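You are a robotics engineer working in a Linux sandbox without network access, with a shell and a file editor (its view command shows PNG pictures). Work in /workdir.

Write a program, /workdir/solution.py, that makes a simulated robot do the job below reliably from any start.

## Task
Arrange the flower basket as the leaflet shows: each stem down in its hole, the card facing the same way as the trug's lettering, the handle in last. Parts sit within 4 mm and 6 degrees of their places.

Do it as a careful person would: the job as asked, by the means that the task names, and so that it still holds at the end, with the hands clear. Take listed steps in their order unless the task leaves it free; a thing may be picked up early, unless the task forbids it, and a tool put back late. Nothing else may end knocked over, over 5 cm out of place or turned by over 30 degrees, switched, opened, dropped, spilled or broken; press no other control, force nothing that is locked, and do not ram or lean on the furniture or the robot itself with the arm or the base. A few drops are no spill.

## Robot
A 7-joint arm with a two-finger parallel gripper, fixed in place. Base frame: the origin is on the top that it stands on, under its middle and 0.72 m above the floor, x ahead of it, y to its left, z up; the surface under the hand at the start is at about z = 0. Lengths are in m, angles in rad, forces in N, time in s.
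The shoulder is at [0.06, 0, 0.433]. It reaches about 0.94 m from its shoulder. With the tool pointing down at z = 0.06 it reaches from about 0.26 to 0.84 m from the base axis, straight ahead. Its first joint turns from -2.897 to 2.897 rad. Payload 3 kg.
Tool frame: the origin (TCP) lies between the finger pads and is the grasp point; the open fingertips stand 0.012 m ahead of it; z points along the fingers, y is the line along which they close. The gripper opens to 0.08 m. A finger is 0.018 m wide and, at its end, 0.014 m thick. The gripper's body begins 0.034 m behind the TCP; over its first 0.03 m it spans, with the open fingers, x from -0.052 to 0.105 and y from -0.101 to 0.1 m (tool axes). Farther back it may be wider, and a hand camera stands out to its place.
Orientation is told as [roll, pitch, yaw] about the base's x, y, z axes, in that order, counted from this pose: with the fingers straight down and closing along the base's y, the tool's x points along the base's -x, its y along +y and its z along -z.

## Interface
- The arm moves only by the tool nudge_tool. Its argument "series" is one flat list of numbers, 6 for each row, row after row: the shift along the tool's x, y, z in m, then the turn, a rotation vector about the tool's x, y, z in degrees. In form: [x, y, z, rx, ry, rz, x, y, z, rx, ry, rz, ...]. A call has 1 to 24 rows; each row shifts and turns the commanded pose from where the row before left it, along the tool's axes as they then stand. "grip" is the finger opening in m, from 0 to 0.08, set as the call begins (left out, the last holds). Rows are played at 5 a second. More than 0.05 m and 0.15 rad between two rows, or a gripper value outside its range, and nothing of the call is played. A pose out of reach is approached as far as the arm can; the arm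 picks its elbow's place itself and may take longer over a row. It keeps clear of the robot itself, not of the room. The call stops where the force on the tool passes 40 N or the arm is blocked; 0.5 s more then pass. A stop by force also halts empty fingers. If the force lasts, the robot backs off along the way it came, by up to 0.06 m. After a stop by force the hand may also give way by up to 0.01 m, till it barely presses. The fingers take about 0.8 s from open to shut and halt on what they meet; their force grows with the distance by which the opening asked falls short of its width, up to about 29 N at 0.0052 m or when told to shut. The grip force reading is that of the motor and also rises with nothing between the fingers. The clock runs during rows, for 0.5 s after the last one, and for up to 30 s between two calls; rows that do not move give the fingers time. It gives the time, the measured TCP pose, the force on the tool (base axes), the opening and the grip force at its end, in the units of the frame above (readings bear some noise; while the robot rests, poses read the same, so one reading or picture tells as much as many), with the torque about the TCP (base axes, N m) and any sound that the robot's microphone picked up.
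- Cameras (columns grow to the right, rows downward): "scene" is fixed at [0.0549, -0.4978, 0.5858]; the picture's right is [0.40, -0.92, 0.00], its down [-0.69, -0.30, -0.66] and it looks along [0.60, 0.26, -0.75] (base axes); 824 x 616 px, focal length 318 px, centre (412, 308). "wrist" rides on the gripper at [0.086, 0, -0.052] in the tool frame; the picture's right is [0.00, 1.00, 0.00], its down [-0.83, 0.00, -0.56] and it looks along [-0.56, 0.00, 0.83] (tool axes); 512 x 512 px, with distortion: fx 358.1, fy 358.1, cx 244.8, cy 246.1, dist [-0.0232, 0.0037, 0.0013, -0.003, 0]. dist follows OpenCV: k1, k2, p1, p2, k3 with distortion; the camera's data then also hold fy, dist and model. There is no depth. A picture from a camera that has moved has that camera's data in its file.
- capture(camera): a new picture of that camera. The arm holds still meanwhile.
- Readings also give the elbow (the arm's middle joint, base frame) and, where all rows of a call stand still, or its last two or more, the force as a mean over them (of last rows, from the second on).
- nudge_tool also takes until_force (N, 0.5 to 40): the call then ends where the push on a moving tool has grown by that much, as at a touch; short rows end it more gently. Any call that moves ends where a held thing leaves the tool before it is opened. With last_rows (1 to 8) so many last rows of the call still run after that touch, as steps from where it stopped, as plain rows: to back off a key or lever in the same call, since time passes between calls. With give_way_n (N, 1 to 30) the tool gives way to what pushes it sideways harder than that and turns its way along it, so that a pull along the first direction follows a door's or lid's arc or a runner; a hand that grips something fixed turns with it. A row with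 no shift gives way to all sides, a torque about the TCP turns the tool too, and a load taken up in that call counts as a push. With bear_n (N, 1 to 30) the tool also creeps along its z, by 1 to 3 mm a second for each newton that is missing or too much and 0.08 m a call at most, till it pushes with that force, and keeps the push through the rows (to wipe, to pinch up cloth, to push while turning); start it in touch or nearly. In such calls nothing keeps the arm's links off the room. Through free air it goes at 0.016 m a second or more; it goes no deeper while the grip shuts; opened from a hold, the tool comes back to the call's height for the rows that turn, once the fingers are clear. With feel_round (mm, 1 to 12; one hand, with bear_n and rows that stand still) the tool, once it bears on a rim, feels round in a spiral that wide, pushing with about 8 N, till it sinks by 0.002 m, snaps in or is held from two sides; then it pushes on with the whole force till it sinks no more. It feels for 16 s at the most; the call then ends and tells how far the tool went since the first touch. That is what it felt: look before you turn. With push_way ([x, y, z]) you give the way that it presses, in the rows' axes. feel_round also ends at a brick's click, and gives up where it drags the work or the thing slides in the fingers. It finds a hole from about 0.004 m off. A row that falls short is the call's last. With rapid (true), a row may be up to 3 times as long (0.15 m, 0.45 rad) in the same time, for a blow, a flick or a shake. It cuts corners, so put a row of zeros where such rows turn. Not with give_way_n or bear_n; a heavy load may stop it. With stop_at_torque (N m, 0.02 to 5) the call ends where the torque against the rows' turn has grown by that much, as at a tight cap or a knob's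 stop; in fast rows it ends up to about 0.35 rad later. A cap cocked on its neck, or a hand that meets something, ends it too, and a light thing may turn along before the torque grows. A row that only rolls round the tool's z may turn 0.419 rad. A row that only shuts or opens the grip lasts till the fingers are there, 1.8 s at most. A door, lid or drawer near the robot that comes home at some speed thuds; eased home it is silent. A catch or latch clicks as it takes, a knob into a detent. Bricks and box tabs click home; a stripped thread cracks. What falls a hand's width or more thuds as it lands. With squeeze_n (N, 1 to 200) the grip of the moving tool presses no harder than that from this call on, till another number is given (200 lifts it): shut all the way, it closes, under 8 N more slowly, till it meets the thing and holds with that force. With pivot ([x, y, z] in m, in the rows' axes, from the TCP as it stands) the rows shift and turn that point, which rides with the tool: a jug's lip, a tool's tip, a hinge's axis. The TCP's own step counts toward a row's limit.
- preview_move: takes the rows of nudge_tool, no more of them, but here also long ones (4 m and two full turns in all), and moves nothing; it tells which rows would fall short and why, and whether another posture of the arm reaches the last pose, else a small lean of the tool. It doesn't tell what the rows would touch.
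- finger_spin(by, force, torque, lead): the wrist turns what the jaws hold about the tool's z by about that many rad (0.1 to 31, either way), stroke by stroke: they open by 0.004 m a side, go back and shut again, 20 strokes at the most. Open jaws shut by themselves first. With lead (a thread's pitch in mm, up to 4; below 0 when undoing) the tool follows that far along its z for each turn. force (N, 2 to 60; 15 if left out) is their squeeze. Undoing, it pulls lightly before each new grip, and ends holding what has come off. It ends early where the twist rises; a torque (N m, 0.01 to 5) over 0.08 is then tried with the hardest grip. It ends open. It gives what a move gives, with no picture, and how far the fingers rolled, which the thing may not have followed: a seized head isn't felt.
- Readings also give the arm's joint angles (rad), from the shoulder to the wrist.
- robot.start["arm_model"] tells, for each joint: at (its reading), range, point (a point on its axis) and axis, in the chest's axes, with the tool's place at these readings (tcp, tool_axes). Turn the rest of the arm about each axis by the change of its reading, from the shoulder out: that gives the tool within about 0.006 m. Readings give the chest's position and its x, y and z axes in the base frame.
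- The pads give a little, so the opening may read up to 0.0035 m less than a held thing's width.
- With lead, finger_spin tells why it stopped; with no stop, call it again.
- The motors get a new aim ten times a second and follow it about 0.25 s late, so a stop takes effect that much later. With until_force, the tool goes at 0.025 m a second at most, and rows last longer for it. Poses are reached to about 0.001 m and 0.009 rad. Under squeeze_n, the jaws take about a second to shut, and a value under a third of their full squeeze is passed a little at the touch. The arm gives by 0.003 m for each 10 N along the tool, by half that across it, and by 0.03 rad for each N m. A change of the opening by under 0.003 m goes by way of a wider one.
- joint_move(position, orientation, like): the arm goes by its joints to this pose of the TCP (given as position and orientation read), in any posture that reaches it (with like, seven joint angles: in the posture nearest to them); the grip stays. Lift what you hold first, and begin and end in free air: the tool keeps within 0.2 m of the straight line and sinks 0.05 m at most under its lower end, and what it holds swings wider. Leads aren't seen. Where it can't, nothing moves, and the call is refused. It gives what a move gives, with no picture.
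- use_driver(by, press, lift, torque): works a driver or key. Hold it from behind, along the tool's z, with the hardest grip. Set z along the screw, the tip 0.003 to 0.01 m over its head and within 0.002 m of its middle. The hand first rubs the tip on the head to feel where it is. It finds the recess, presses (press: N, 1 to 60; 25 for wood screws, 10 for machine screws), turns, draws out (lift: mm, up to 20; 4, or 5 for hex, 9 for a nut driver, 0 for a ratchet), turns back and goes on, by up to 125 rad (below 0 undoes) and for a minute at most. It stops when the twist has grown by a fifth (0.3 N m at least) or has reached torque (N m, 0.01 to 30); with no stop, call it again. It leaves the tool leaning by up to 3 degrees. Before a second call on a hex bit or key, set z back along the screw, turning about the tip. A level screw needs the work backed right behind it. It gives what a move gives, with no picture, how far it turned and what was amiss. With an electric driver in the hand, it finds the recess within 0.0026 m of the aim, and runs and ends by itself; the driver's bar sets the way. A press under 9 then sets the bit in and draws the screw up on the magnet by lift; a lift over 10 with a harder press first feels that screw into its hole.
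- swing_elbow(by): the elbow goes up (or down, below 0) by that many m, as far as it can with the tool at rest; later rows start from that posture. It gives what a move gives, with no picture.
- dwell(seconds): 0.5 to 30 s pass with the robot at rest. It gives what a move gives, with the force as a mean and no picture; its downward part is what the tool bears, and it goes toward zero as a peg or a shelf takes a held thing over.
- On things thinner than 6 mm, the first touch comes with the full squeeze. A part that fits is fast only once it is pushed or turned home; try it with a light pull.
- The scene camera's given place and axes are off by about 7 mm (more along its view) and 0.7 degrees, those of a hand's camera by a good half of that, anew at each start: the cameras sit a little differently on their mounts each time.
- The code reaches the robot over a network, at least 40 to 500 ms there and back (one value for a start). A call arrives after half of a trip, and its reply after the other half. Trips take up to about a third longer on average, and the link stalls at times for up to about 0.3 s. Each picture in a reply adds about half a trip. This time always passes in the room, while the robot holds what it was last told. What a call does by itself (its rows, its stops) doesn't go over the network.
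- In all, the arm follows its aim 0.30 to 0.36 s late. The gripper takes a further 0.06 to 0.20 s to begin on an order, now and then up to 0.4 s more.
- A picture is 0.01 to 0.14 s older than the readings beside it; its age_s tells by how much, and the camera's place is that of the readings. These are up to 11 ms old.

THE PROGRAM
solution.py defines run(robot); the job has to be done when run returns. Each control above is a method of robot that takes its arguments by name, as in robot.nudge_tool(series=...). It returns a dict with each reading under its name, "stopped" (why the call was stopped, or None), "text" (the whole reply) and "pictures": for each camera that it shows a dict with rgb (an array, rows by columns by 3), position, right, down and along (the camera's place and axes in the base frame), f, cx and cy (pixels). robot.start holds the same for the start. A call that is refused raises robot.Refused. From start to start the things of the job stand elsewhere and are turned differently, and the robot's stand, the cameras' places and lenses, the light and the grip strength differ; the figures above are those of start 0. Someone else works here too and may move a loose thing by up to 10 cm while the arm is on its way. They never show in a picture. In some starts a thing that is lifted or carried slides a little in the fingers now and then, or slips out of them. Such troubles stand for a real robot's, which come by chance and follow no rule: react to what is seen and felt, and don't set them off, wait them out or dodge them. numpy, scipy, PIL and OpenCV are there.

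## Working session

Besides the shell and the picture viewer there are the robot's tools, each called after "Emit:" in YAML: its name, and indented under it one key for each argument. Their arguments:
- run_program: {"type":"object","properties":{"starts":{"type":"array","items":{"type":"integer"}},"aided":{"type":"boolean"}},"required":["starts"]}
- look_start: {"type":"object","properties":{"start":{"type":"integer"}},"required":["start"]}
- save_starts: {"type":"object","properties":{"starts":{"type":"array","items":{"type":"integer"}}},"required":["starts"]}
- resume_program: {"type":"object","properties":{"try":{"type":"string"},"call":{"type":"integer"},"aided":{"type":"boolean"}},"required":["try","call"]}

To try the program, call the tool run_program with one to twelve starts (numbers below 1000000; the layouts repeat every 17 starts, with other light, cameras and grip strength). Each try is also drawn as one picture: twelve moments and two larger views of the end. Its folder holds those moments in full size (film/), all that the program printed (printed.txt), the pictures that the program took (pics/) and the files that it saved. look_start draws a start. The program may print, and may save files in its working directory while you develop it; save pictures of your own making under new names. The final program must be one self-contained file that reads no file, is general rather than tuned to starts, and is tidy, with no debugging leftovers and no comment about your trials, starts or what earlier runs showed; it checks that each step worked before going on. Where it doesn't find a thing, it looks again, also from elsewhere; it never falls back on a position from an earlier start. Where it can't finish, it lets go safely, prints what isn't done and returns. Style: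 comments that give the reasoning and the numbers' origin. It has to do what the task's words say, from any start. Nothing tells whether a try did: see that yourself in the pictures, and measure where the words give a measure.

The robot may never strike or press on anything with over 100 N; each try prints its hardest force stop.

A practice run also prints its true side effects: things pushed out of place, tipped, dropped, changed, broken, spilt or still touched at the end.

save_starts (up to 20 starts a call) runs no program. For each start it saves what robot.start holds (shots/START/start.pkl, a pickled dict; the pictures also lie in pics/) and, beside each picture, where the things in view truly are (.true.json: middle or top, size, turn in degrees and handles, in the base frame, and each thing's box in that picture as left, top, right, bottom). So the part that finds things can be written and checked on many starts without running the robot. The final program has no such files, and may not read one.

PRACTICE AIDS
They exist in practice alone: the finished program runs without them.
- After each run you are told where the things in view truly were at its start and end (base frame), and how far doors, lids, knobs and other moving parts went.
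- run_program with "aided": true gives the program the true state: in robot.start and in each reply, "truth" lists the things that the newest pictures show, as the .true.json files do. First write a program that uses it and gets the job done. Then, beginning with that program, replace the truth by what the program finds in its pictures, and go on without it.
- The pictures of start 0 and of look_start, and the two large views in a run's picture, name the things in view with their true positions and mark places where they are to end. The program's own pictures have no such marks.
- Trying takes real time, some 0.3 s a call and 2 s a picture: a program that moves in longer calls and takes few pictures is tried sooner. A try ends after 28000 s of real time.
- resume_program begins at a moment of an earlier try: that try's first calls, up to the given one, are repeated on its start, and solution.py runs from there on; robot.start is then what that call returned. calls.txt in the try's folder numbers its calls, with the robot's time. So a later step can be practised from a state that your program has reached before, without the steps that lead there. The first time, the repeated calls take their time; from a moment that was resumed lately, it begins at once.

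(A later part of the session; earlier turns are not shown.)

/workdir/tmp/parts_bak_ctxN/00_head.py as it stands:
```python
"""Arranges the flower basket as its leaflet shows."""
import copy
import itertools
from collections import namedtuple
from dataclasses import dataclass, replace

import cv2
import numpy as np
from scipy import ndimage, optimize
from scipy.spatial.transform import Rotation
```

Emit:
run_program:
  starts: [0,1,2,3,4,5,6,7,8,9,10,11]
  aided: true

```text
start 0: the program ran to its end; ended at 467 s after 226 calls; force stops 0; side effects: none; picture: runs/013_start0/film.png
truly, at the start (base frame, m): blue wooden trug middle [0.238, -0.425, 0.025], turned 6.0 degrees; green foam brick middle [0.205, -0.728, 0.037], turned -72.0 degrees; red chenille rose middle [0.465, -0.087, 0.01], turned -11.0 degrees; red chenille rose middle [0.356, -0.046, 0.023], turned 171.0 degrees; pink chenille rose middle [0.152, -0.256, 0.009], turned -171.0 degrees; pink chenille rose middle [0.431, -0.47, 0.015], turned -39.0 degrees; white chenille daisy middle [0.218, -0.119, 0.02], turned -5.0 degrees; white chenille daisy middle [0.415, -0.268, 0.012], turned -25.0 degrees; chenille lavender sprig middle [0.383, -0.094, 0.081], turned -90.0 degrees; chenille lavender sprig middle [0.382, -0.195, 0.081], turned -90.0 degrees; chenille sunflower middle [0.401, 0.038, 0.015], turned -99.0 degrees; greeting card pick middle [0.279, -0.703, 0.045], turned -72.0 degrees; cane handle middle [0.324, -0.688, 0.109], turned -72.0 degrees; basket leaflet middle [0.568, -0.34, 0.133], turned -90.0 degrees
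truly, at the end (base frame, m): blue wooden trug middle [0.238, -0.425, 0.025], turned 6.0 degrees; green foam brick middle [0.237, -0.426, 0.041], turned 6.0 degrees; red chenille rose middle [0.465, -0.087, 0.01], turned -11.0 degrees; red chenille rose middle [0.356, -0.046, 0.023], turned 171.0 degrees; pink chenille rose middle [0.199, -0.445, 0.078], turned 76.0 degrees; pink chenille rose middle [0.431, -0.47, 0.015], turned -39.0 degrees; white chenille daisy middle [0.218, -0.119, 0.02], turned -5.0 degrees; white chenille daisy middle [0.194, -0.414, 0.096], turned 164.0 degrees; chenille lavender sprig middle [0.383, -0.094, 0.081], turned -90.0 degrees; chenille lavender sprig middle [0.382, -0.195, 0.081], turned -90.0 degrees; chenille sunflower middle [0.401, 0.038, 0.015], turned -99.0 degrees; greeting card pick middle [0.279, -0.703, 0.045], turned -72.0 degrees; cane handle middle [0.324, -0.688, 0.109], turned -72.0 degrees
Trying again: the daisy is not in its place.
EXC Trouble('time')
undone 2 cpu 114 calls 226

start 1: the program ran to its end; ended at 109 s after 39 calls; force stops 0; side effects: basket lavender is still touched; picture: runs/013_start1/film.png
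truly, at the start (base frame, m): blue wooden trug middle [0.363, 0.003, 0.025], turned -51.0 degrees; green foam brick middle [0.619, -0.2, 0.037], turned 107.0 degrees; red chenille rose middle [0.196, 0.021, 0.015], turned -34.0 degrees; red chenille rose middle [0.317, 0.316, 0.01], turned 13.0 degrees; pink chenille rose middle [0.301, -0.043, 0.015], turned 89.0 degrees; pink chenille rose middle [0.206, 0.442, 0.015], turned -111.0 degrees; white chenille daisy middle [0.39, 0.206, 0.012], turned -170.0 degrees; white chenille daisy middle [0.203, 0.114, 0.016], turned -50.0 degrees; chenille lavender sprig middle [0.196, 0.346, 0.081], turned -45.0 degrees; chenille lavender sprig middle [0.266, 0.273, 0.081], turned -45.0 degrees; chenille sunflower middle [0.124, 0.398, 0.019], turned -156.0 degrees; greeting card pick middle [0.688, -0.155, 0.045], turned -74.0 degrees; cane handle middle [0.733, -0.142, 0.109], turned -74.0 degrees; flower board middle [0.179, 0.257, 0.017], turned -45.0 degrees; basket leaflet middle [0.5, 0.302, 0.133], turned -45.0 degrees
truly, at the end (base frame, m): blue wooden trug middle [0.363, 0.003, 0.025], turned -51.0 degrees; green foam brick middle [0.363, 0.003, 0.041], turned -51.0 degrees; red chenille rose middle [0.196, 0.021, 0.015], turned -34.0 degrees; red chenille rose middle [0.317, 0.316, 0.01], turned 13.0 degrees; pink chenille rose middle [0.301, -0.043, 0.015], turned 89.0 degrees; pink chenille rose middle [0.206, 0.442, 0.015], turned -111.0 degrees; white chenille daisy middle [0.39, 0.206, 0.012], turned -170.0 degrees; white chenille daisy middle [0.203, 0.114, 0.016], turned -50.0 degrees; chenille lavender sprig middle [0.195, 0.346, 0.081], turned -45.0 degrees; chenille lavender sprig middle [0.264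, 0.272, 0.183], turned -44.0 degrees; chenille sunflower middle [0.124, 0.398, 0.019], turned -156.0 degrees; greeting card pick middle [0.688, -0.155, 0.045], turned -74.0 degrees; cane handle middle [0.733, -0.142, 0.109], turned -74.0 degrees; flower board middle [0.179, 0.257, 0.017], turned -45.0 degrees; basket leaflet middle [0.5, 0.302, 0.133], turned -45.0 degrees
Trying again: there is no room to set the lavender down as it is held.
Trying again: there is no room to set the lavender down as it is held.
Trying again: there is no room to set the lavender down as it is held.
Trying again: there is no room to set the lavender down as it is held.
Trying again: there is no room to set the lavender down as it is held.
Trying again: there is no room to set the lavender down as it is held.
Trying again: there is no room to set the lavender down as it is held.
EXC Trouble('a step failed too often')
undone 3 cpu 53 calls 39

start 2: the program ran to its end; ended at 660 s after 233 calls; force stops 0; side effects: none; picture: runs/013_start2/film.png
truly, at the start (base frame, m): blue wooden trug middle [0.33, 0.143, 0.025], turned -87.0 degrees; green foam brick middle [0.263, -0.148, 0.037], turned -94.0 degrees; red chenille rose middle [0.431, 0.48, 0.015], turned 149.0 degrees; red chenille rose middle [0.43, 0.172, 0.015], turned -48.0 degrees; pink chenille rose middle [0.315, 0.683, 0.036], turned 37.0 degrees; pink chenille rose middle [0.437, 0.382, 0.015], turned -174.0 degrees; white chenille daisy middle [0.283, 0.649, 0.011], turned 178.0 degrees; white chenille daisy middle [0.193, 0.16, 0.012], turned 171.0 degrees; chenille lavender sprig middle [0.378, 0.499, 0.081], turned -92.0 degrees; chenille lavender sprig middle [0.374, 0.398, 0.081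], turned -92.0 degrees; chenille sunflower middle [0.398, 0.567, 0.019], turned 123.0 degrees; greeting card pick middle [0.341, -0.154, 0.045], turned -94.0 degrees; cane handle middle [0.388, -0.157, 0.109], turned -94.0 degrees; handle board middle [0.318, -0.152, 0.018], turned -94.0 degrees; basket leaflet middle [0.568, 0.26, 0.133], turned -90.0 degrees
truly, at the end (base frame, m): blue wooden trug middle [0.33, 0.143, 0.025], turned -87.0 degrees; green foam brick middle [0.329, 0.143, 0.041], turned 93.0 degrees; red chenille rose middle [0.431, 0.48, 0.015], turned 149.0 degrees; red chenille rose middle [0.43, 0.172, 0.015], turned -48.0 degrees; pink chenille rose middle [0.315, 0.683, 0.036], turned 37.0 degrees; pink chenille rose middle [0.437, 0.382, 0.015], turned -174.0 degrees; white chenille daisy middle [0.283, 0.649, 0.011], turned 178.0 degrees; white chenille daisy middle [0.343, 0.185, 0.096], turned -75.0 degrees; chenille lavender sprig middle [0.378, 0.499, 0.081], turned -92.0 degrees; chenille lavender sprig middle [0.374, 0.398, 0.081], turned -92.0 degrees; chenille sunflower middle [0.398, 0.567, 0.019], turned 123.0 degrees; greeting card pick middle [0.341, -0.154, 0.045], turned -94.0 degrees; cane handle middle [0.388, -0.157, 0.109], turned -94.0 degrees; flower board middle [0.302, 0.45, 0.017], turned -92.0 degrees; basket leaflet middle [0.568, 0.26, 0.133], turned -90.0 degrees; blue tray middle [0.378, 0.86, 0.018], turned -90.0 degrees
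Trying again: the brick slipped out.
Trying again: the brick slipped out.
Trying again: the daisy is not in its place.
EXC Trouble('time')
undone 3 cpu 345 calls 233

start 3: the program ran to its end; ended at 64 s after 8 calls; force stops 0; side effects: none; picture: runs/013_start3/film.png
truly, at the start (base frame, m): blue wooden trug middle [0.225, 0.383, 0.025], turned 1.0 degrees; green foam brick middle [0.281, -0.063, 0.037], turned 115.0 degrees; red chenille rose middle [0.254, 0.49, 0.015], turned 53.0 degrees; red chenille rose middle [0.141, 0.818, 0.015], turned 175.0 degrees; pink chenille rose middle [0.394, 0.478, 0.015], turned 128.0 degrees; pink chenille rose middle [0.194, 0.711, 0.023], turned 66.0 degrees; white chenille daisy middle [0.168, 0.474, 0.012], turned -136.0 degrees; white chenille daisy middle [0.175, 0.292, 0.017], turned 15.0 degrees; chenille lavender sprig middle [0.388, 0.707, 0.081], turned -91.0 degrees; chenille lavender sprig middle [0.384, 0.606, 0.081], turned -91.0 degrees; chenille sunflower middle [0.205, 0.573, 0.019], turned -25.0 degrees; greeting card pick middle [0.329, 0.019, 0.045], turned -71.0 degrees; cane handle middle [0.373, 0.034, 0.109], turned -71.0 degrees
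truly, at the end (base frame, m): blue wooden trug middle [0.225, 0.383, 0.025], turned 1.0 degrees; green foam brick middle [0.281, -0.063, 0.037], turned 115.0 degrees; red chenille rose middle [0.254, 0.49, 0.015], turned 53.0 degrees; red chenille rose middle [0.141, 0.818, 0.015], turned 175.0 degrees; pink chenille rose middle [0.394, 0.478, 0.015], turned 128.0 degrees; pink chenille rose middle [0.194, 0.711, 0.023], turned 66.0 degrees; white chenille daisy middle [0.168, 0.474, 0.012], turned -136.0 degrees; white chenille daisy middle [0.175, 0.292, 0.017], turned 15.0 degrees; chenille lavender sprig middle [0.388, 0.707, 0.081], turned -91.0 degrees; chenille lavender sprig middle [0.384, 0.606, 0.081], turned -91.0 degrees; chenille sunflower middle [0.205, 0.573, 0.019], turned -25.0 degrees; greeting card pick middle [0.329, 0.019, 0.045], turned -71.0 degrees; cane handle middle [0.373, 0.034, 0.109], turned -71.0 degrees
Trying again: the arm found no way.
Trying again: the arm found no way.
Trying again: the arm found no way.
Trying again: the arm found no way.
Trying again: the arm found no way.
Trying again: the arm found no way.
Trying again: the arm found no way.
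EXC Trouble('a step failed too often')
undone 4 cpu 60 calls 8

start 4: the program ran to its end; ended at 170 s after 62 calls; force stops 0; side effects: basket pink is still touched; picture: runs/013_start4/film.png
truly, at the start (base frame, m): blue wooden trug middle [0.554, -0.09, 0.025], turned -54.0 degrees; green foam brick middle [0.703, -0.426, 0.037], turned -29.0 degrees; red chenille rose middle [0.308, -0.069, 0.015], turned -68.0 degrees; red chenille rose middle [0.47, 0.124, 0.015], turned 155.0 degrees; pink chenille rose middle [0.222, -0.002, 0.01], turned 55.0 degrees; pink chenille rose middle [0.538, 0.081, 0.015], turned -144.0 degrees; white chenille daisy middle [0.327, 0.086, 0.02], turned -125.0 degrees; white chenille daisy middle [0.376, 0.254, 0.012], turned -172.0 degrees; chenille lavender sprig middle [0.337, 0.204, 0.081], turned -45.0 degrees; chenille lavender sprig middle [0.408, 0.132, 0.081], turned -45.0 degrees; chenille sunflower middle [0.372, -0.167, 0.015], turned 102.0 degrees; greeting card pick middle [0.74, -0.357, 0.045], turned -29.0 degrees; cane handle middle [0.763, -0.316, 0.109], turned -29.0 degrees; basket leaflet middle [0.642, 0.161, 0.133], turned -45.0 degrees; flower board middle [0.32, 0.115, 0.017], turned -45.0 degrees
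truly, at the end (base frame, m): blue wooden trug middle [0.554, -0.089, 0.025], turned -54.0 degrees; green foam brick middle [0.554, -0.09, 0.041], turned -54.0 degrees; red chenille rose middle [0.308, -0.069, 0.015], turned -68.0 degrees; red chenille rose middle [0.47, 0.124, 0.015], turned 155.0 degrees; pink chenille rose middle [0.24, -0.007, 0.118], turned 35.0 degrees; pink chenille rose middle [0.538, 0.081, 0.015], turned -144.0 degrees; white chenille daisy middle [0.327, 0.086, 0.02], turned -125.0 degrees; white chenille daisy middle [0.376, 0.254, 0.012], turned -172.0 degrees; chenille lavender sprig middle [0.408, 0.132, 0.081], turned -45.0 degrees; chenille sunflower middle [0.372, -0.167, 0.015], turned 102.0 degrees; greeting card pick middle [0.74, -0.357, 0.045], turned -29.0 degrees; cane handle middle [0.763, -0.316, 0.109], turned -29.0 degrees; flower board middle [0.32, 0.115, 0.017], turned -45.0 degrees; basket leaflet middle [0.642, 0.161, 0.133], turned -45.0 degrees
Trying again: the arm found no way.
Trying again: the arm found no way.
Trying again: the arm found no way.
Trying again: the arm found no way.
Trying again: the arm found no way.
Trying again: the arm found no way.
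Trying again: the arm found no way.
EXC Trouble('a step failed too often')
undone 3 cpu 95 calls 62

start 5: the program ran to its end; ended at 37 s after 11 calls; force stops 0; side effects: basket foam is still touched; picture: runs/013_start5/film.png
truly, at the start (base frame, m): blue wooden trug middle [0.12, 0.366, 0.025], turned 175.0 degrees; green foam brick middle [0.279, 0.043, 0.037], turned -71.0 degrees; red chenille rose middle [0.259, 0.546, 0.023], turned -180.0 degrees; red chenille rose middle [0.195, 0.286, 0.015], turned 40.0 degrees; pink chenille rose middle [0.352, 0.458, 0.015], turned 44.0 degrees; pink chenille rose middle [0.322, 0.282, 0.015], turned -68.0 degrees; white chenille daisy middle [0.198, 0.711, 0.015], turned -148.0 degrees; white chenille daisy middle [0.167, 0.594, 0.016], turned -113.0 degrees; chenille lavender sprig middle [0.377, 0.657, 0.081], turned -98.0 degrees; chenille lavender sprig middle [0.362, 0.557, 0.081], turned -98.0 degrees; chenille sunflower middle [0.416, 0.743, 0.019], turned -82.0 degrees; greeting card pick middle [0.353, 0.068, 0.045], turned -71.0 degrees; cane handle middle [0.397, 0.084, 0.109], turned -71.0 degrees; handle board middle [0.331, 0.061, 0.018], turned -71.0 degrees; basket leaflet middle [0.565, 0.473, 0.133], turned -87.0 degrees
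truly, at the end (base frame, m): blue wooden trug middle [0.12, 0.366, 0.025], turned 175.0 degrees; green foam brick middle [0.28, 0.043, 0.218], turned -71.0 degrees; red chenille rose middle [0.259, 0.546, 0.023], turned -180.0 degrees; red chenille rose middle [0.195, 0.286, 0.015], turned 40.0 degrees; pink chenille rose middle [0.352, 0.458, 0.015], turned 44.0 degrees; pink chenille rose middle [0.322, 0.282, 0.015], turned -68.0 degrees; white chenille daisy middle [0.198, 0.711, 0.015], turned -148.0 degrees; white chenille daisy middle [0.167, 0.594, 0.016], turned -113.0 degrees; chenille lavender sprig middle [0.377, 0.657, 0.081], turned -98.0 degrees; chenille lavender sprig middle [0.362, 0.557, 0.081], turned -98.0 degrees; chenille sunflower middle [0.416, 0.743, 0.019], turned -82.0 degrees; greeting card pick middle [0.353, 0.068, 0.045], turned -71.0 degrees; cane handle middle [0.397, 0.084, 0.109], turned -71.0 degrees; handle board middle [0.331, 0.061, 0.018], turned -71.0 degrees
Trying again: the arm found no way.
EXC TypeError('cannot unpack non-iterable NoneType object')
undone 4 cpu 39 calls 11

start 6: the program ran to its end; ended at 148 s after 32 calls; force stops 0; side effects: none; picture: runs/013_start6/film.png
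truly, at the start (base frame, m): blue wooden trug middle [0.388, -0.034, 0.025], turned -139.0 degrees; green foam brick middle [0.462, -0.111, 0.029], turned 54.0 degrees; red chenille rose middle [0.484, 0.255, 0.015], turned -25.0 degrees; red chenille rose middle [0.542, 0.317, 0.015], turned -85.0 degrees; pink chenille rose middle [0.458, 0.155, 0.023], turned 53.0 degrees; pink chenille rose middle [0.341, 0.057, 0.015], turned 45.0 degrees; white chenille daisy middle [0.713, 0.35, 0.012], turned -122.0 degrees; white chenille daisy middle [0.758, 0.288, 0.016], turned 103.0 degrees; chenille lavender sprig middle [0.727, 0.152, 0.081], turned -137.0 degrees; chenille lavender sprig middle [0.651, 0.085, 0.081], turned -137.0 degrees; chenille sunflower middle [0.556, 0.029, 0.015], turned 86.0 degrees; greeting card pick middle [0.121, -0.236, 0.045], turned -136.0 degrees; cane handle middle [0.154, -0.27, 0.109], turned -136.0 degrees
truly, at the end (base frame, m): blue wooden trug middle [0.388, -0.034, 0.025], turned -139.0 degrees; green foam brick middle [0.387, -0.035, 0.041], turned 41.0 degrees; red chenille rose middle [0.484, 0.255, 0.015], turned -25.0 degrees; red chenille rose middle [0.542, 0.317, 0.015], turned -85.0 degrees; pink chenille rose middle [0.458, 0.155, 0.023], turned 53.0 degrees; pink chenille rose middle [0.341, 0.057, 0.015], turned 45.0 degrees; white chenille daisy middle [0.713, 0.35, 0.012], turned -122.0 degrees; white chenille daisy middle [0.758, 0.288, 0.016], turned 103.0 degrees; chenille lavender sprig middle [0.727, 0.152, 0.081], turned -137.0 degrees; chenille lavender sprig middle [0.651, 0.085, 0.081], turned -137.0 degrees; chenille sunflower middle [0.556, 0.029, 0.015], turned 86.0 degrees; greeting card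 pick middle [0.121, -0.236, 0.045], turned -136.0 degrees; cane handle middle [0.154, -0.27, 0.109], turned -136.0 degrees; basket leaflet middle [0.674, -0.13, 0.133], turned -136.0 degrees; flower board middle [0.639, 0.173, 0.017], turned -137.0 degrees
Trying again: the arm found no way.
Trying again: the arm found no way.
Trying again: the arm found no way.
Trying again: the arm found no way.
Trying again: the arm found no way.
Trying again: the arm found no way.
Trying again: the arm found no way.
EXC Trouble('a step failed too often')
undone 3 cpu 110 calls 32

start 7: the program ran to its end; ended at 350 s after 158 calls; force stops 0; side effects: none; picture: runs/013_start7/film.png
truly, at the start (base frame, m): blue wooden trug middle [0.392, 0.15, 0.025], turned 78.0 degrees; green foam brick middle [0.271, -0.216, 0.037], turned 65.0 degrees; red chenille rose middle [0.248, 0.536, 0.023], turned -1.0 degrees; red chenille rose middle [0.163, 0.524, 0.015], turned 40.0 degrees; pink chenille rose middle [0.212, 0.339, 0.015], turned 49.0 degrees; pink chenille rose middle [0.183, 0.134, 0.015], turned -42.0 degrees; white chenille daisy middle [0.195, 0.414, 0.011], turned -51.0 degrees; white chenille daisy middle [0.264, 0.193, 0.012], turned -30.0 degrees; chenille lavender sprig middle [0.408, 0.535, 0.081], turned -86.0 degrees; chenille lavender sprig middle [0.413, 0.434, 0.081], turned -86.0 degrees; chenille sunflower middle [0.293, 0.442, 0.036], turned -54.0 degrees; greeting card pick middle [0.352, -0.18, 0.045], turned -104.0 degrees; cane handle middle [0.398, -0.191, 0.109], turned -104.0 degrees; basket leaflet middle [0.568, 0.26, 0.133], turned -90.0 degrees
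truly, at the end (base frame, m): blue wooden trug middle [0.392, 0.15, 0.025], turned 78.0 degrees; green foam brick middle [0.393, 0.15, 0.041], turned -102.0 degrees; red chenille rose middle [0.248, 0.536, 0.023], turned -1.0 degrees; red chenille rose middle [0.163, 0.524, 0.015], turned 40.0 degrees; pink chenille rose middle [0.173, 0.363, 0.015], turned 51.0 degrees; pink chenille rose middle [0.042, 0.33, 0.01], turned 104.0 degrees; white chenille daisy middle [0.384, 0.194, 0.096], turned 43.0 degrees; white chenille daisy middle [0.264, 0.193, 0.012], turned -30.0 degrees; chenille lavender sprig middle [0.408, 0.535, 0.081], turned -86.0 degrees; chenille lavender sprig middle [0.413, 0.434, 0.081], turned -86.0 degrees; chenille sunflower middle [0.293, 0.442, 0.036], turned -54.0 degrees; greeting card pick middle [0.352, -0.18, 0.045], turned -104.0 degrees; cane handle middle [0.398, -0.191, 0.109], turned -104.0 degrees; flower board middle [0.336, 0.48, 0.017], turned -86.0 degrees
Trying again: the pink rose is no longer where it was.
Trying again: the pink rose slipped out.
Trying again: the pink rose slipped out.
Trying again: the fingers did not get the pink rose.
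Trying again: the pink rose is no longer where it was.
Trying again: the pink rose is no longer where it was.
EXC Trouble('a step failed too often')
undone 2 cpu 91 calls 158

start 8: the program ran to its end; ended at 72 s after 7 calls; force stops 0; side effects: none; picture: runs/013_start8/film.png
truly, at the start (base frame, m): blue wooden trug middle [0.355, 0.256, 0.025], turned -83.0 degrees; green foam brick middle [0.349, -0.098, 0.037], turned 92.0 degrees; red chenille rose middle [0.148, 0.636, 0.015], turned -1.0 degrees; red chenille rose middle [0.36, 0.73, 0.015], turned 119.0 degrees; pink chenille rose middle [0.214, 0.717, 0.015], turned -129.0 degrees; pink chenille rose middle [0.201, 0.388, 0.015], turned 102.0 degrees; white chenille daisy middle [0.35, 0.583, 0.06], turned 6.0 degrees; white chenille daisy middle [0.225, 0.314, 0.012], turned 160.0 degrees; chenille lavender sprig middle [0.385, 0.607, 0.08], turned -90.0 degrees; chenille lavender sprig middle [0.382, 0.505, 0.081], turned -90.0 degrees; chenille sunflower middle [0.417, 0.436, 0.03], turned -90.0 degrees; greeting card pick middle [0.425, -0.085, 0.045], turned -102.0 degrees; cane handle middle [0.471, -0.095, 0.109], turned -102.0 degrees; basket leaflet middle [0.573, 0.35, 0.133], turned -91.0 degrees; flower board middle [0.308, 0.555, 0.017], turned -90.0 degrees
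truly, at the end (base frame, m): blue wooden trug middle [0.355, 0.256, 0.025], turned -83.0 degrees; green foam brick middle [0.349, -0.098, 0.037], turned 92.0 degrees; red chenille rose middle [0.148, 0.636, 0.015], turned -1.0 degrees; red chenille rose middle [0.36, 0.73, 0.015], turned 119.0 degrees; pink chenille rose middle [0.214, 0.717, 0.015], turned -129.0 degrees; pink chenille rose middle [0.201, 0.388, 0.015], turned 102.0 degrees; white chenille daisy middle [0.35, 0.583, 0.06], turned 6.0 degrees; white chenille daisy middle [0.225, 0.314, 0.012], turned 160.0 degrees; chenille lavender sprig middle [0.385, 0.607, 0.08], turned -90.0 degrees; chenille lavender sprig middle [0.382, 0.505, 0.081], turned -90.0 degrees; chenille sunflower middle [0.417, 0.436, 0.03], turned -90.0 degrees; greeting card pick middle [0.425, -0.085, 0.045], turned -102.0 degrees; cane handle middle [0.471, -0.095, 0.109], turned -102.0 degrees; basket leaflet middle [0.573, 0.35, 0.133], turned -91.0 degrees; flower board middle [0.308, 0.555, 0.017], turned -90.0 degrees
Trying again: the arm found no way.
Trying again: the arm found no way.
Trying again: the arm found no way.
Trying again: the arm found no way.
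Trying again: the arm found no way.
Trying again: the arm found no way.
Trying again: the arm found no way.
EXC Trouble('a step failed too often')
undone 4 cpu 74 calls 7

start 9: the program ran to its end; ended at 443 s after 171 calls; force stops 0; side effects: none; picture: runs/013_start9/film.png
truly, at the start (base frame, m): blue wooden trug middle [0.373, 0.046, 0.025], turned -132.0 degrees; green foam brick middle [0.139, -0.245, 0.037], turned 33.0 degrees; red chenille rose middle [0.576, 0.115, 0.023], turned -169.0 degrees; red chenille rose middle [0.33, 0.238, 0.015], turned 178.0 degrees; pink chenille rose middle [0.769, 0.32, 0.023], turned -112.0 degrees; pink chenille rose middle [0.508, 0.268, 0.044], turned 39.0 degrees; white chenille daisy middle [0.781, 0.179, 0.012], turned 34.0 degrees; white chenille daisy middle [0.523, 0.389, 0.016], turned -135.0 degrees; chenille lavender sprig middle [0.699, 0.252, 0.081], turned -134.0 degrees; chenille lavender sprig middle [0.628, 0.181, 0.081], turned -134.0 degrees; chenille sunflower middle [0.345, 0.309, 0.015], turned 125.0 degrees; greeting card pick middle [0.214, -0.275, 0.045], turned -147.0 degrees; cane handle middle [0.239, -0.315, 0.109], turned -147.0 degrees; basket leaflet middle [0.612, -0.114, 0.133], turned -135.0 degrees; handle board middle [0.201, -0.256, 0.018], turned -147.0 degrees
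truly, at the end (base frame, m): blue wooden trug middle [0.375, 0.048, 0.025], turned -132.0 degrees; green foam brick middle [0.374, 0.049, 0.041], turned -132.0 degrees; red chenille rose middle [0.576, 0.115, 0.023], turned -169.0 degrees; red chenille rose middle [0.557, -0.004, 0.01], turned 115.0 degrees; pink chenille rose middle [0.769, 0.32, 0.023], turned -112.0 degrees; pink chenille rose middle [0.508, 0.268, 0.044], turned 39.0 degrees; white chenille daisy middle [0.781, 0.179, 0.012], turned 34.0 degrees; white chenille daisy middle [0.523, 0.389, 0.016], turned -135.0 degrees; chenille lavender sprig middle [0.699, 0.252, 0.081], turned -134.0 degrees; chenille lavender sprig middle [0.628, 0.181, 0.081], turned -134.0 degrees; chenille sunflower middle [0.345, 0.309, 0.015], turned 125.0 degrees; greeting card pick middle [0.214, -0.275, 0.045], turned -147.0 degrees; cane handle middle [0.239, -0.315, 0.109], turned -147.0 degrees; basket leaflet middle [0.641, -0.142, 0.133], turned -135.0 degrees; handle board middle [0.201, -0.256, 0.018], turned -147.0 degrees; flower board middle [0.61, 0.268, 0.017], turned -134.0 degrees
Trying again: the red rose is not in its place.
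Trying again: the red rose is no longer where it was.
Trying again: the red rose slipped out.
EXC Trouble('time')
undone 3 cpu 117 calls 171

start 10: the program ran to its end; ended at 450 s after 199 calls; force stops 0; side effects: none; picture: runs/013_start10/film.png
truly, at the start (base frame, m): blue wooden trug middle [0.502, 0.269, 0.025], turned -103.0 degrees; green foam brick middle [0.778, 0.284, 0.037], turned -12.0 degrees; red chenille rose middle [0.285, 0.424, 0.023], turned -1.0 degrees; red chenille rose middle [0.264, 0.371, 0.023], turned 27.0 degrees; pink chenille rose middle [0.386, 0.177, 0.015], turned 99.0 degrees; pink chenille rose middle [0.335, 0.389, 0.015], turned -146.0 degrees; white chenille daisy middle [0.267, 0.183, 0.012], turned 119.0 degrees; white chenille daisy middle [0.025, 0.27, 0.016], turned -86.0 degrees; chenille lavender sprig middle [0.094, 0.383, 0.081], turned 0.0 degrees; chenille lavender sprig middle [0.195, 0.382, 0.081], turned 0.0 degrees; chenille sunflower middle [-0.026, 0.339, 0.019], turned -151.0 degrees; greeting card pick middle [0.777, 0.376, 0.045], turned 13.0 degrees; cane handle middle [0.766, 0.422, 0.109], turned 13.0 degrees; basket leaflet middle [0.34, 0.568, 0.133], turned 0.0 degrees; flower board middle [0.145, 0.308, 0.017], turned 0.0 degrees
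truly, at the end (base frame, m): blue wooden trug middle [0.502, 0.269, 0.025], turned -103.0 degrees; green foam brick middle [0.503, 0.267, 0.041], turned 77.0 degrees; red chenille rose middle [0.282, 0.422, 0.023], turned -1.0 degrees; red chenille rose middle [0.268, 0.37, 0.023], turned 27.0 degrees; pink chenille rose middle [0.386, 0.177, 0.015], turned 99.0 degrees; pink chenille rose middle [0.335, 0.389, 0.015], turned -146.0 degrees; white chenille daisy middle [0.529, 0.305, 0.096], turned -70.0 degrees; white chenille daisy middle [0.622, 0.021, 0.011], turned 85.0 degrees; chenille lavender sprig middle [0.094, 0.38, 0.081], turned 0.0 degrees; chenille lavender sprig middle [0.501, 0.189, 0.114], turned -39.0 degrees; chenille sunflower middle [-0.03, 0.337, 0.019], turned -150.0 degrees; greeting card pick middle [0.777, 0.376, 0.045], turned 13.0 degrees; cane handle middle [0.766, 0.422, 0.109], turned 13.0 degrees; handle board middle [0.782, 0.353, 0.018], turned 13.0 degrees
Trying again: the daisy is not in its place.
EXC Trouble('time')
undone 2 cpu 107 calls 199

start 11: the program ran to its end; ended at 1278 s after 539 calls; force stops 0; side effects: none; picture: runs/013_start11/film.png
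truly, at the start (base frame, m): blue wooden trug middle [0.433, -0.015, 0.025], turned -133.0 degrees; green foam brick middle [0.211, -0.317, 0.037], turned -144.0 degrees; red chenille rose middle [0.779, 0.233, 0.023], turned -112.0 degrees; red chenille rose middle [0.333, 0.081, 0.015], turned -59.0 degrees; pink chenille rose middle [0.783, 0.361, 0.015], turned 134.0 degrees; pink chenille rose middle [0.403, 0.103, 0.015], turned -121.0 degrees; white chenille daisy middle [0.461, 0.16, 0.016], turned 75.0 degrees; white chenille daisy middle [0.593, 0.081, 0.016], turned 144.0 degrees; chenille lavender sprig middle [0.736, 0.199, 0.081], turned -134.0 degrees; chenille lavender sprig middle [0.665, 0.127, 0.081], turned -134.0 degrees; chenille sunflower middle [0.531, -0.062, 0.015], turned 145.0 degrees; greeting card pick middle [0.308, -0.322, 0.045], turned -117.0 degrees; cane handle middle [0.35, -0.344, 0.109], turned -117.0 degrees; flower board middle [0.646, 0.214, 0.017], turned -134.0 degrees
truly, at the end (base frame, m): blue wooden trug middle [0.43, -0.012, 0.025], turned -133.0 degrees; green foam brick middle [0.429, -0.013, 0.041], turned -133.0 degrees; red chenille rose middle [0.777, 0.23, 0.023], turned -112.0 degrees; red chenille rose middle [0.363, -0.06, 0.078], turned 15.0 degrees; pink chenille rose middle [0.783, 0.361, 0.015], turned 134.0 degrees; pink chenille rose middle [0.403, 0.103, 0.015], turned -121.0 degrees; white chenille daisy middle [0.461, 0.16, 0.016], turned 75.0 degrees; white chenille daisy middle [0.593, 0.081, 0.016], turned 144.0 degrees; chenille lavender sprig middle [0.736, 0.199, 0.081], turned -134.0 degrees; chenille lavender sprig middle [0.665, 0.127, 0.081], turned -134.0 degrees; chenille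 sunflower middle [0.295, 0.217, 0.015], turned 117.0 degrees; greeting card pick middle [0.308, -0.322, 0.045], turned -117.0 degrees; cane handle middle [0.435, -0.016, 0.123], turned 47.0 degrees; flower board middle [0.646, 0.214, 0.017], turned -134.0 degrees; folded lilac baby t-shirt middle [0.796, 0.63, 0.03], turned -134.0 degrees; folded lilac baby t-shirt middle [0.802, 0.631, 0.01], turned -136.0 degrees
Trying again: the sunflower did not go into its place.
Trying again: the red rose is not in its place.
EXC Trouble('time')
undone 2 cpu 221 calls 539
```

```bash
cd /workdir; ls; wc -l parts/*.py dev/*.py; ls runs | tail -30
```

```text
dev
parts
pics
runs
shots
solution.py
start0
tmp
    12 parts/00_head.py
   116 parts/10_geometry.py
   152 parts/20_clearance.py
   351 parts/30_arm.py
   116 parts/40_picture.py
    44 parts/50_table.py
    48 parts/60_look.py
   218 parts/65_things.py
   124 parts/70_fit.py
   146 parts/72_search.py
    47 parts/75_room.py
   357 parts/80_world.py
    88 parts/82_basket.py
   273 parts/85_plan.py
   236 parts/90_hand.py
   150 parts/95_job.py
    32 dev/base.py
     6 dev/ed.py
    13 dev/fin.py
    98 dev/lib.py
    12 dev/mkcache.py
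    13 dev/mont.py
    19 dev/o1.py
    31 dev/o2.py
    19 dev/o3.py
    18 dev/t_cal.py
    24 dev/t_diag.py
    43 dev/t_dry.py
    24 dev/t_map.py
    24 dev/t_parts.py
    33 dev/t_plan.py
    34 dev/t_prof.py
    34 dev/t_search.py
    11 dev/t_table.py
     2 dev/x_cache.py
     9 dev/x_census.py
    15 dev/x_exp.py
    48 dev/x_log.py
    62 dev/x_phys.py
    23 dev/x_run.py
    65 dev/x_survey.py
  3190 total
009_start9
010_start11
010_start13
010_start16
011_start0
011_start1
011_start10
011_start12
011_start2
011_start3
011_start4
011_start5
011_start6
011_start7
011_start8
011_start9
012_start0
012_start4
013_start0
013_start1
013_start10
013_start11
013_start2
013_start3
013_start4
013_start5
013_start6
013_start7
013_start8
013_start9
```

```bash
cd /workdir; cat parts/00_head.py parts/10_geometry.py parts/20_clearance.py
```

```text
"""Arranges the flower basket as its leaflet shows."""
import copy
import itertools
import warnings
from collections import Counter, namedtuple
from dataclasses import dataclass, replace

import cv2
import numpy as np
from scipy import ndimage, optimize
from scipy.spatial.transform import Rotation


# ---------------------------------------------------------------------------------------------
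# Geometry. Poses are 4 x 4 matrices; most helpers also take stacks of them.
# ---------------------------------------------------------------------------------------------

UP = np.array([0.0, 0.0, 1.0])
TOOL_DOWN = np.diag([-1.0, 1.0, -1.0])  # the tool's axes at roll = pitch = yaw = 0


class Trouble(Exception):
    """The job cannot go on; the message says why."""


class Mishap(Exception):
    """A step went wrong but may be tried again, after a fresh look at some places."""

    def __init__(self, message, *places):
        super().__init__(message)
        self.places = places


def norm(vectors):
    return np.linalg.norm(vectors, axis=-1)


def unit(vectors):
    vectors = np.asarray(vectors, float)
    return vectors / np.maximum(norm(vectors), 1e-12)[..., None]


def cheapest(costs):
    """The indices of the finite costs, lowest first."""
    return np.argsort(costs)[:np.isfinite(costs).sum()]


def heading(angle):
    """The level unit vector at this angle from the base's x."""
    return np.stack([np.cos(angle), np.sin(angle), np.zeros_like(angle, float)], -1)


def cone(*tilts, count=12):
    """Upward directions at these tilts from the vertical, count of them round each."""
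    round_about = heading(np.arange(count) * 2 * np.pi / count)
    return np.concatenate([np.cos(tilt) * UP + np.sin(tilt) * round_about if tilt else UP[None]
                           for tilt in tilts])


def spin(vectors):
    """The rotation matrices of rotation vectors."""
    vectors = np.asarray(vectors, float)
    return Rotation.from_rotvec(vectors.reshape(-1, 3)).as_matrix().reshape(*vectors.shape, 3)


def turn_of(rotations):
    """The rotation vectors of rotation matrices."""
    flat = Rotation.from_matrix(rotations.reshape(-1, 3, 3))
    return flat.as_rotvec().reshape(rotations.shape[:-1])


def pose(position=(0, 0, 0), rotation=np.eye(3)):
    position, rotation = np.asarray(position, float), np.asarray(rotation, float)
    result = np.zeros(np.broadcast_shapes(position.shape[:-1], rotation.shape[:-2]) + (4, 4))
    result[..., :3, :3], result[..., :3, 3], result[..., 3, 3] = rotation, position, 1
    return result


def flat_pose(x, y, yaw, z=0.0):
    return pose((x, y, z), spin(yaw * UP))


HALF_TURN = flat_pose(0, 0, np.pi)


def yaw_of(frame):
    return np.arctan2(frame[1, 0], frame[0, 0])


def inverse(frames):
    back = np.swapaxes(frames[..., :3, :3], -1, -2)
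    return pose(-(back @ frames[..., :3, 3:])[..., 0], back)


def carry(frames, points):
    """Points given in a frame (or in each of a stack of frames), told in its parent's axes."""
    points = np.asarray(points, float)
    if frames.ndim == 2 or points.ndim == 1:
        return np.einsum("...ij,...j->...i", frames[..., :3, :3], points) + frames[..., :3, 3]
    return points @ np.swapaxes(frames[..., :3, :3], -1, -2) + frames[..., None, :3, 3]


def shifted(frames, offset):
    return pose(frames[..., :3, 3] + offset, frames[..., :3, :3])


def gap_between(a, b):
    """How far apart two poses are: in m and in rad."""
    turn = turn_of(np.swapaxes(a[..., :3, :3], -1, -2) @ b[..., :3, :3])
    return norm(a[..., :3, 3] - b[..., :3, 3]), norm(turn)


def straight(start, end, step, turn):
    """Poses on the straight way to end, at most step and turn apart; start is left out."""
    length, angle = gap_between(start, end)
    count = int(max(1, np.ceil(length / step), np.ceil(angle / turn)))
    share = np.arange(1, count + 1)[:, None] / count
    whole = turn_of(start[:3, :3].T @ end[:3, :3])
    return pose(start[:3, 3] + share * (end[:3, 3] - start[:3, 3]),
                start[:3, :3] @ spin(share * whole))


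def across(axis):
    """Two unit vectors square to axis and to each other; the first is level."""
    level = np.cross(UP, axis)
    first = unit(level) if norm(level) > 1e-6 else np.array([0.0, 1.0, 0.0])
    return first, np.cross(axis, first)


# ---------------------------------------------------------------------------------------------
# Clearance. Things are boxes and balls; the hand is boxes along its own axes, the arm balls.
# ---------------------------------------------------------------------------------------------

NO_BALLS = np.zeros((0, 4))
Shape = namedtuple("Shape", "boxes balls", defaults=((), NO_BALLS))


def box(frame, low, high):
    """The box between two corners given in frame, as its middle's pose and its half sizes."""
    low, high = np.asarray(low, float), np.asarray(high, float)
    return frame @ pose((low + high) / 2), np.abs(high - low) / 2


def rod(start, end, radius):
    """A round bar as a row of balls (x, y, z, radius), a radius apart."""
    count = int(np.ceil(norm(np.subtract(end, start)) / radius)) + 1
    return np.column_stack([np.linspace(start, end, count), np.full(count, radius)])


def carry_balls(frame, balls):
    return np.column_stack([carry(frame, balls[:, :3]), balls[:, 3]])


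# The hand as (low corner, high corner, room to leave), in the tool's axes. The spans are the
# data sheet's, split into parts as the scene camera shows them. The arm tracks to 1 mm and
# 0.01 rad, so the room grows from 1.5 mm at the fingers to 10 mm at the wrist.
HAND_PARTS = (
    ((-0.023, -0.102, -0.060), (0.023, 0.102, -0.034), 0.004),   # body, finger side
    ((-0.032, -0.104, -0.125), (0.032, 0.104, -0.060), 0.006),   # body, flange side, cable
    ((-0.053, -0.020, -0.082), (-0.020, 0.020, -0.042), 0.004),  # box on its back
    ((0.074, -0.014, -0.082), (0.110, 0.014, -0.044), 0.004),    # camera
    ((0.020, -0.007, -0.100), (0.080, 0.007, -0.064), 0.004),    # camera's boom
    ((-0.046, -0.097, -0.150), (0.046, 0.046, -0.098), 0.008),   # last link with its buttons
    ((-0.046, -0.046, -0.260), (0.046, 0.046, -0.150), 0.010),   # wrist
)
# A finger as (half width, thickness, from z, to z): it thickens toward its root.
FINGER_PARTS = ((0.009, 0.0145, -0.009, 0.012), (0.010, 0.021, -0.020, -0.009),
                (0.0105, 0.027, -0.036, -0.020))
FINGER_ROOM = 0.0015
ARM_ROOM = 0.015
# The robot's own stand, as the scene camera shows it: foot, plate, the base's back, mast, and
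# the base's round column.
STAND = Shape([box(np.eye(4), (-0.140, -0.125, 0.00), (0.125, 0.140, 0.07)),
               box(np.eye(4), (-0.200, -0.140, 0.07), (0.153, 0.218, 0.10)),
               box(np.eye(4), (-0.100, -0.097, 0.10), (0.050, 0.097, 0.20)),
               box(np.eye(4), (-0.190, 0.130, 0.10), (-0.110, 0.210, 1.20))],
              np.linspace((0.06, 0, 0.11, 0.078), (0.06, 0, 0.45, 0.06), 12))


def slab(height):
    """All that is under a height."""
    return Shape([box(np.eye(4), (-3, -3, -1), (3, 3, height))])


def hand_boxes(opening, fingers=True, body=True):
    """Middles, half sizes and the room to leave, for the hand at a finger opening."""
    parts = list(HAND_PARTS) if body else []
    if fingers:
        parts += [((-half, side * opening / 2, low), (half, side * (opening / 2 + thick), high),
                   FINGER_ROOM) for side in (-1, 1) for half, thick, low, high in FINGER_PARTS]
    low, high, room = (np.array(column, float) for column in zip(*parts))
    return (low + high) / 2, np.abs(high - low) / 2, room


def outside(offsets, halves):
    """Signed distance from boxes, of points told from their middles along their axes."""
    excess = np.abs(offsets) - halves
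    return norm(np.maximum(excess, 0)) + np.minimum(excess.max(-1), 0)


def boxes_apart(frames, halves, middles, own_halves):
    """Widest gap over the 15 separating axes between boxes at frames (n) and each of some
    boxes (m) that lie along the axes: n x m, below 0 where they overlap."""
    rotation = frames[:, :3, :3]
    slant = np.abs(rotation)
    offset = frames[:, None, :3, 3] - middles
    gap = (np.abs(offset) - own_halves - (slant @ halves[..., None])[:, None, :, 0]).max(-1)
    gap = np.maximum(gap, (np.abs(offset @ rotation) - halves[:, None] - own_halves @ slant).max(-1))
    theirs = slant[:, :, [1, 2, 0]] * halves[:, None, [2, 0, 1]] \
        + slant[:, :, [2, 0, 1]] * halves[:, None, [1, 2, 0]]
    for i, j, k in ((0, 1, 2), (1, 2, 0), (2, 0, 1)):
        span = np.abs(offset[..., k, None] * rotation[:, None, j]
                      - offset[..., j, None] * rotation[:, None, k])
        ours = own_halves[:, j, None] * slant[:, None, k] + own_halves[:, k, None] * slant[:, None, j]
        length = np.sqrt(np.maximum(1 - rotation[:, None, i] ** 2, 0))
        edge = (span - ours - theirs[:, None, i]) / np.maximum(length, 1e-3)
        gap = np.maximum(gap, np.where(length > 1e-3, edge, -np.inf).max(-1))
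    return gap


class Obstacles:
    """A set of shapes that the hand, the arm and what they hold must keep off."""

    FAR = 0.06  # gaps wider than this are all alike

    def __init__(self, shapes):
        self.shapes = list(shapes)
        boxes = [each for shape in self.shapes for each in shape.boxes]
        self.frames = np.array([frame for frame, _ in boxes]).reshape(-1, 4, 4)
        self.halves = np.array([half for _, half in boxes]).reshape(-1, 3)
        self.back = inverse(self.frames)
        self.clusters = [shape.balls for shape in self.shapes if len(shape.balls)]

    def _from_boxes(self, points):
        """Distance of each point (n) from each box (m): n x m."""
        return outside(carry(self.back, points), self.halves[:, None]).T

    def point_gap(self, points):
        """Distance from each point to the nearest shape, up to FAR at least."""
        flat = points.reshape(-1, 3)
        gap = self._from_boxes(flat).min(1, initial=1.0)
        for balls in self.clusters:
            middle = balls[:, :3].mean(0)
            reach = (norm(balls[:, :3] - middle) + balls[:, 3]).max()
            near = norm(flat - middle) < reach + 2.5 * self.FAR
            apart = norm(flat[near, None] - balls[:, :3]) - balls[:, 3]
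            gap[near] = np.minimum(gap[near], apart.min(1))
        return gap.reshape(points.shape[:-1])

    def hand_gap(self, tools, hand, far=FAR):
        """What is left, beyond the room it needs, between the hand and the shapes at each pose."""
        middles, halves, room = hand
        gap, back = np.full(len(tools), far), inverse(tools)
        # A ball of 0.19 m round the middle of the hand's body holds all of it.
        core, reach = carry(tools, (0.0, 0.0, -0.11)), 0.19 + far
        which, other = np.nonzero(self._from_boxes(core) < reach)
        apart = boxes_apart(back[which] @ self.frames[other], self.halves[other], middles, halves)
        np.minimum.at(gap, which, (apart - room).min(1))
        for balls in self.clusters:
            middle = balls[:, :3].mean(0)
            size = (norm(balls[:, :3] - middle) + balls[:, 3]).max()
            if norm(core - middle).min(initial=9) > reach + size:
                continue
            rough = outside(carry(back, middle)[:, None] - middles, halves) - size - room
            which, part = np.nonzero(rough < gap[:, None])
            local = carry(back[which], balls[:, :3]) - middles[part, None]
            apart = (outside(local, halves[part, None]) - balls[:, 3]).min(1) - room[part]
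            np.minimum.at(gap, which, apart)
        return gap

    def load_gap(self, tools, load):
        """The same for balls that ride with the tool."""
        if not len(load):
            return np.full(len(tools), self.FAR)
        return np.minimum((self.point_gap(carry(tools, load[:, :3])) - load[:, 3]).min(1), self.FAR)

    def hides(self, eyes, points):
        """Whether the shapes hide each of some points from each eye: eyes x points."""
        ways, runs = unit(eyes[:, None] - points), np.geomspace(0.002, 0.22, 18)[:, None]
        return self.point_gap(points[:, None] + runs * ways[:, :, None]).min(-1) < 0
```

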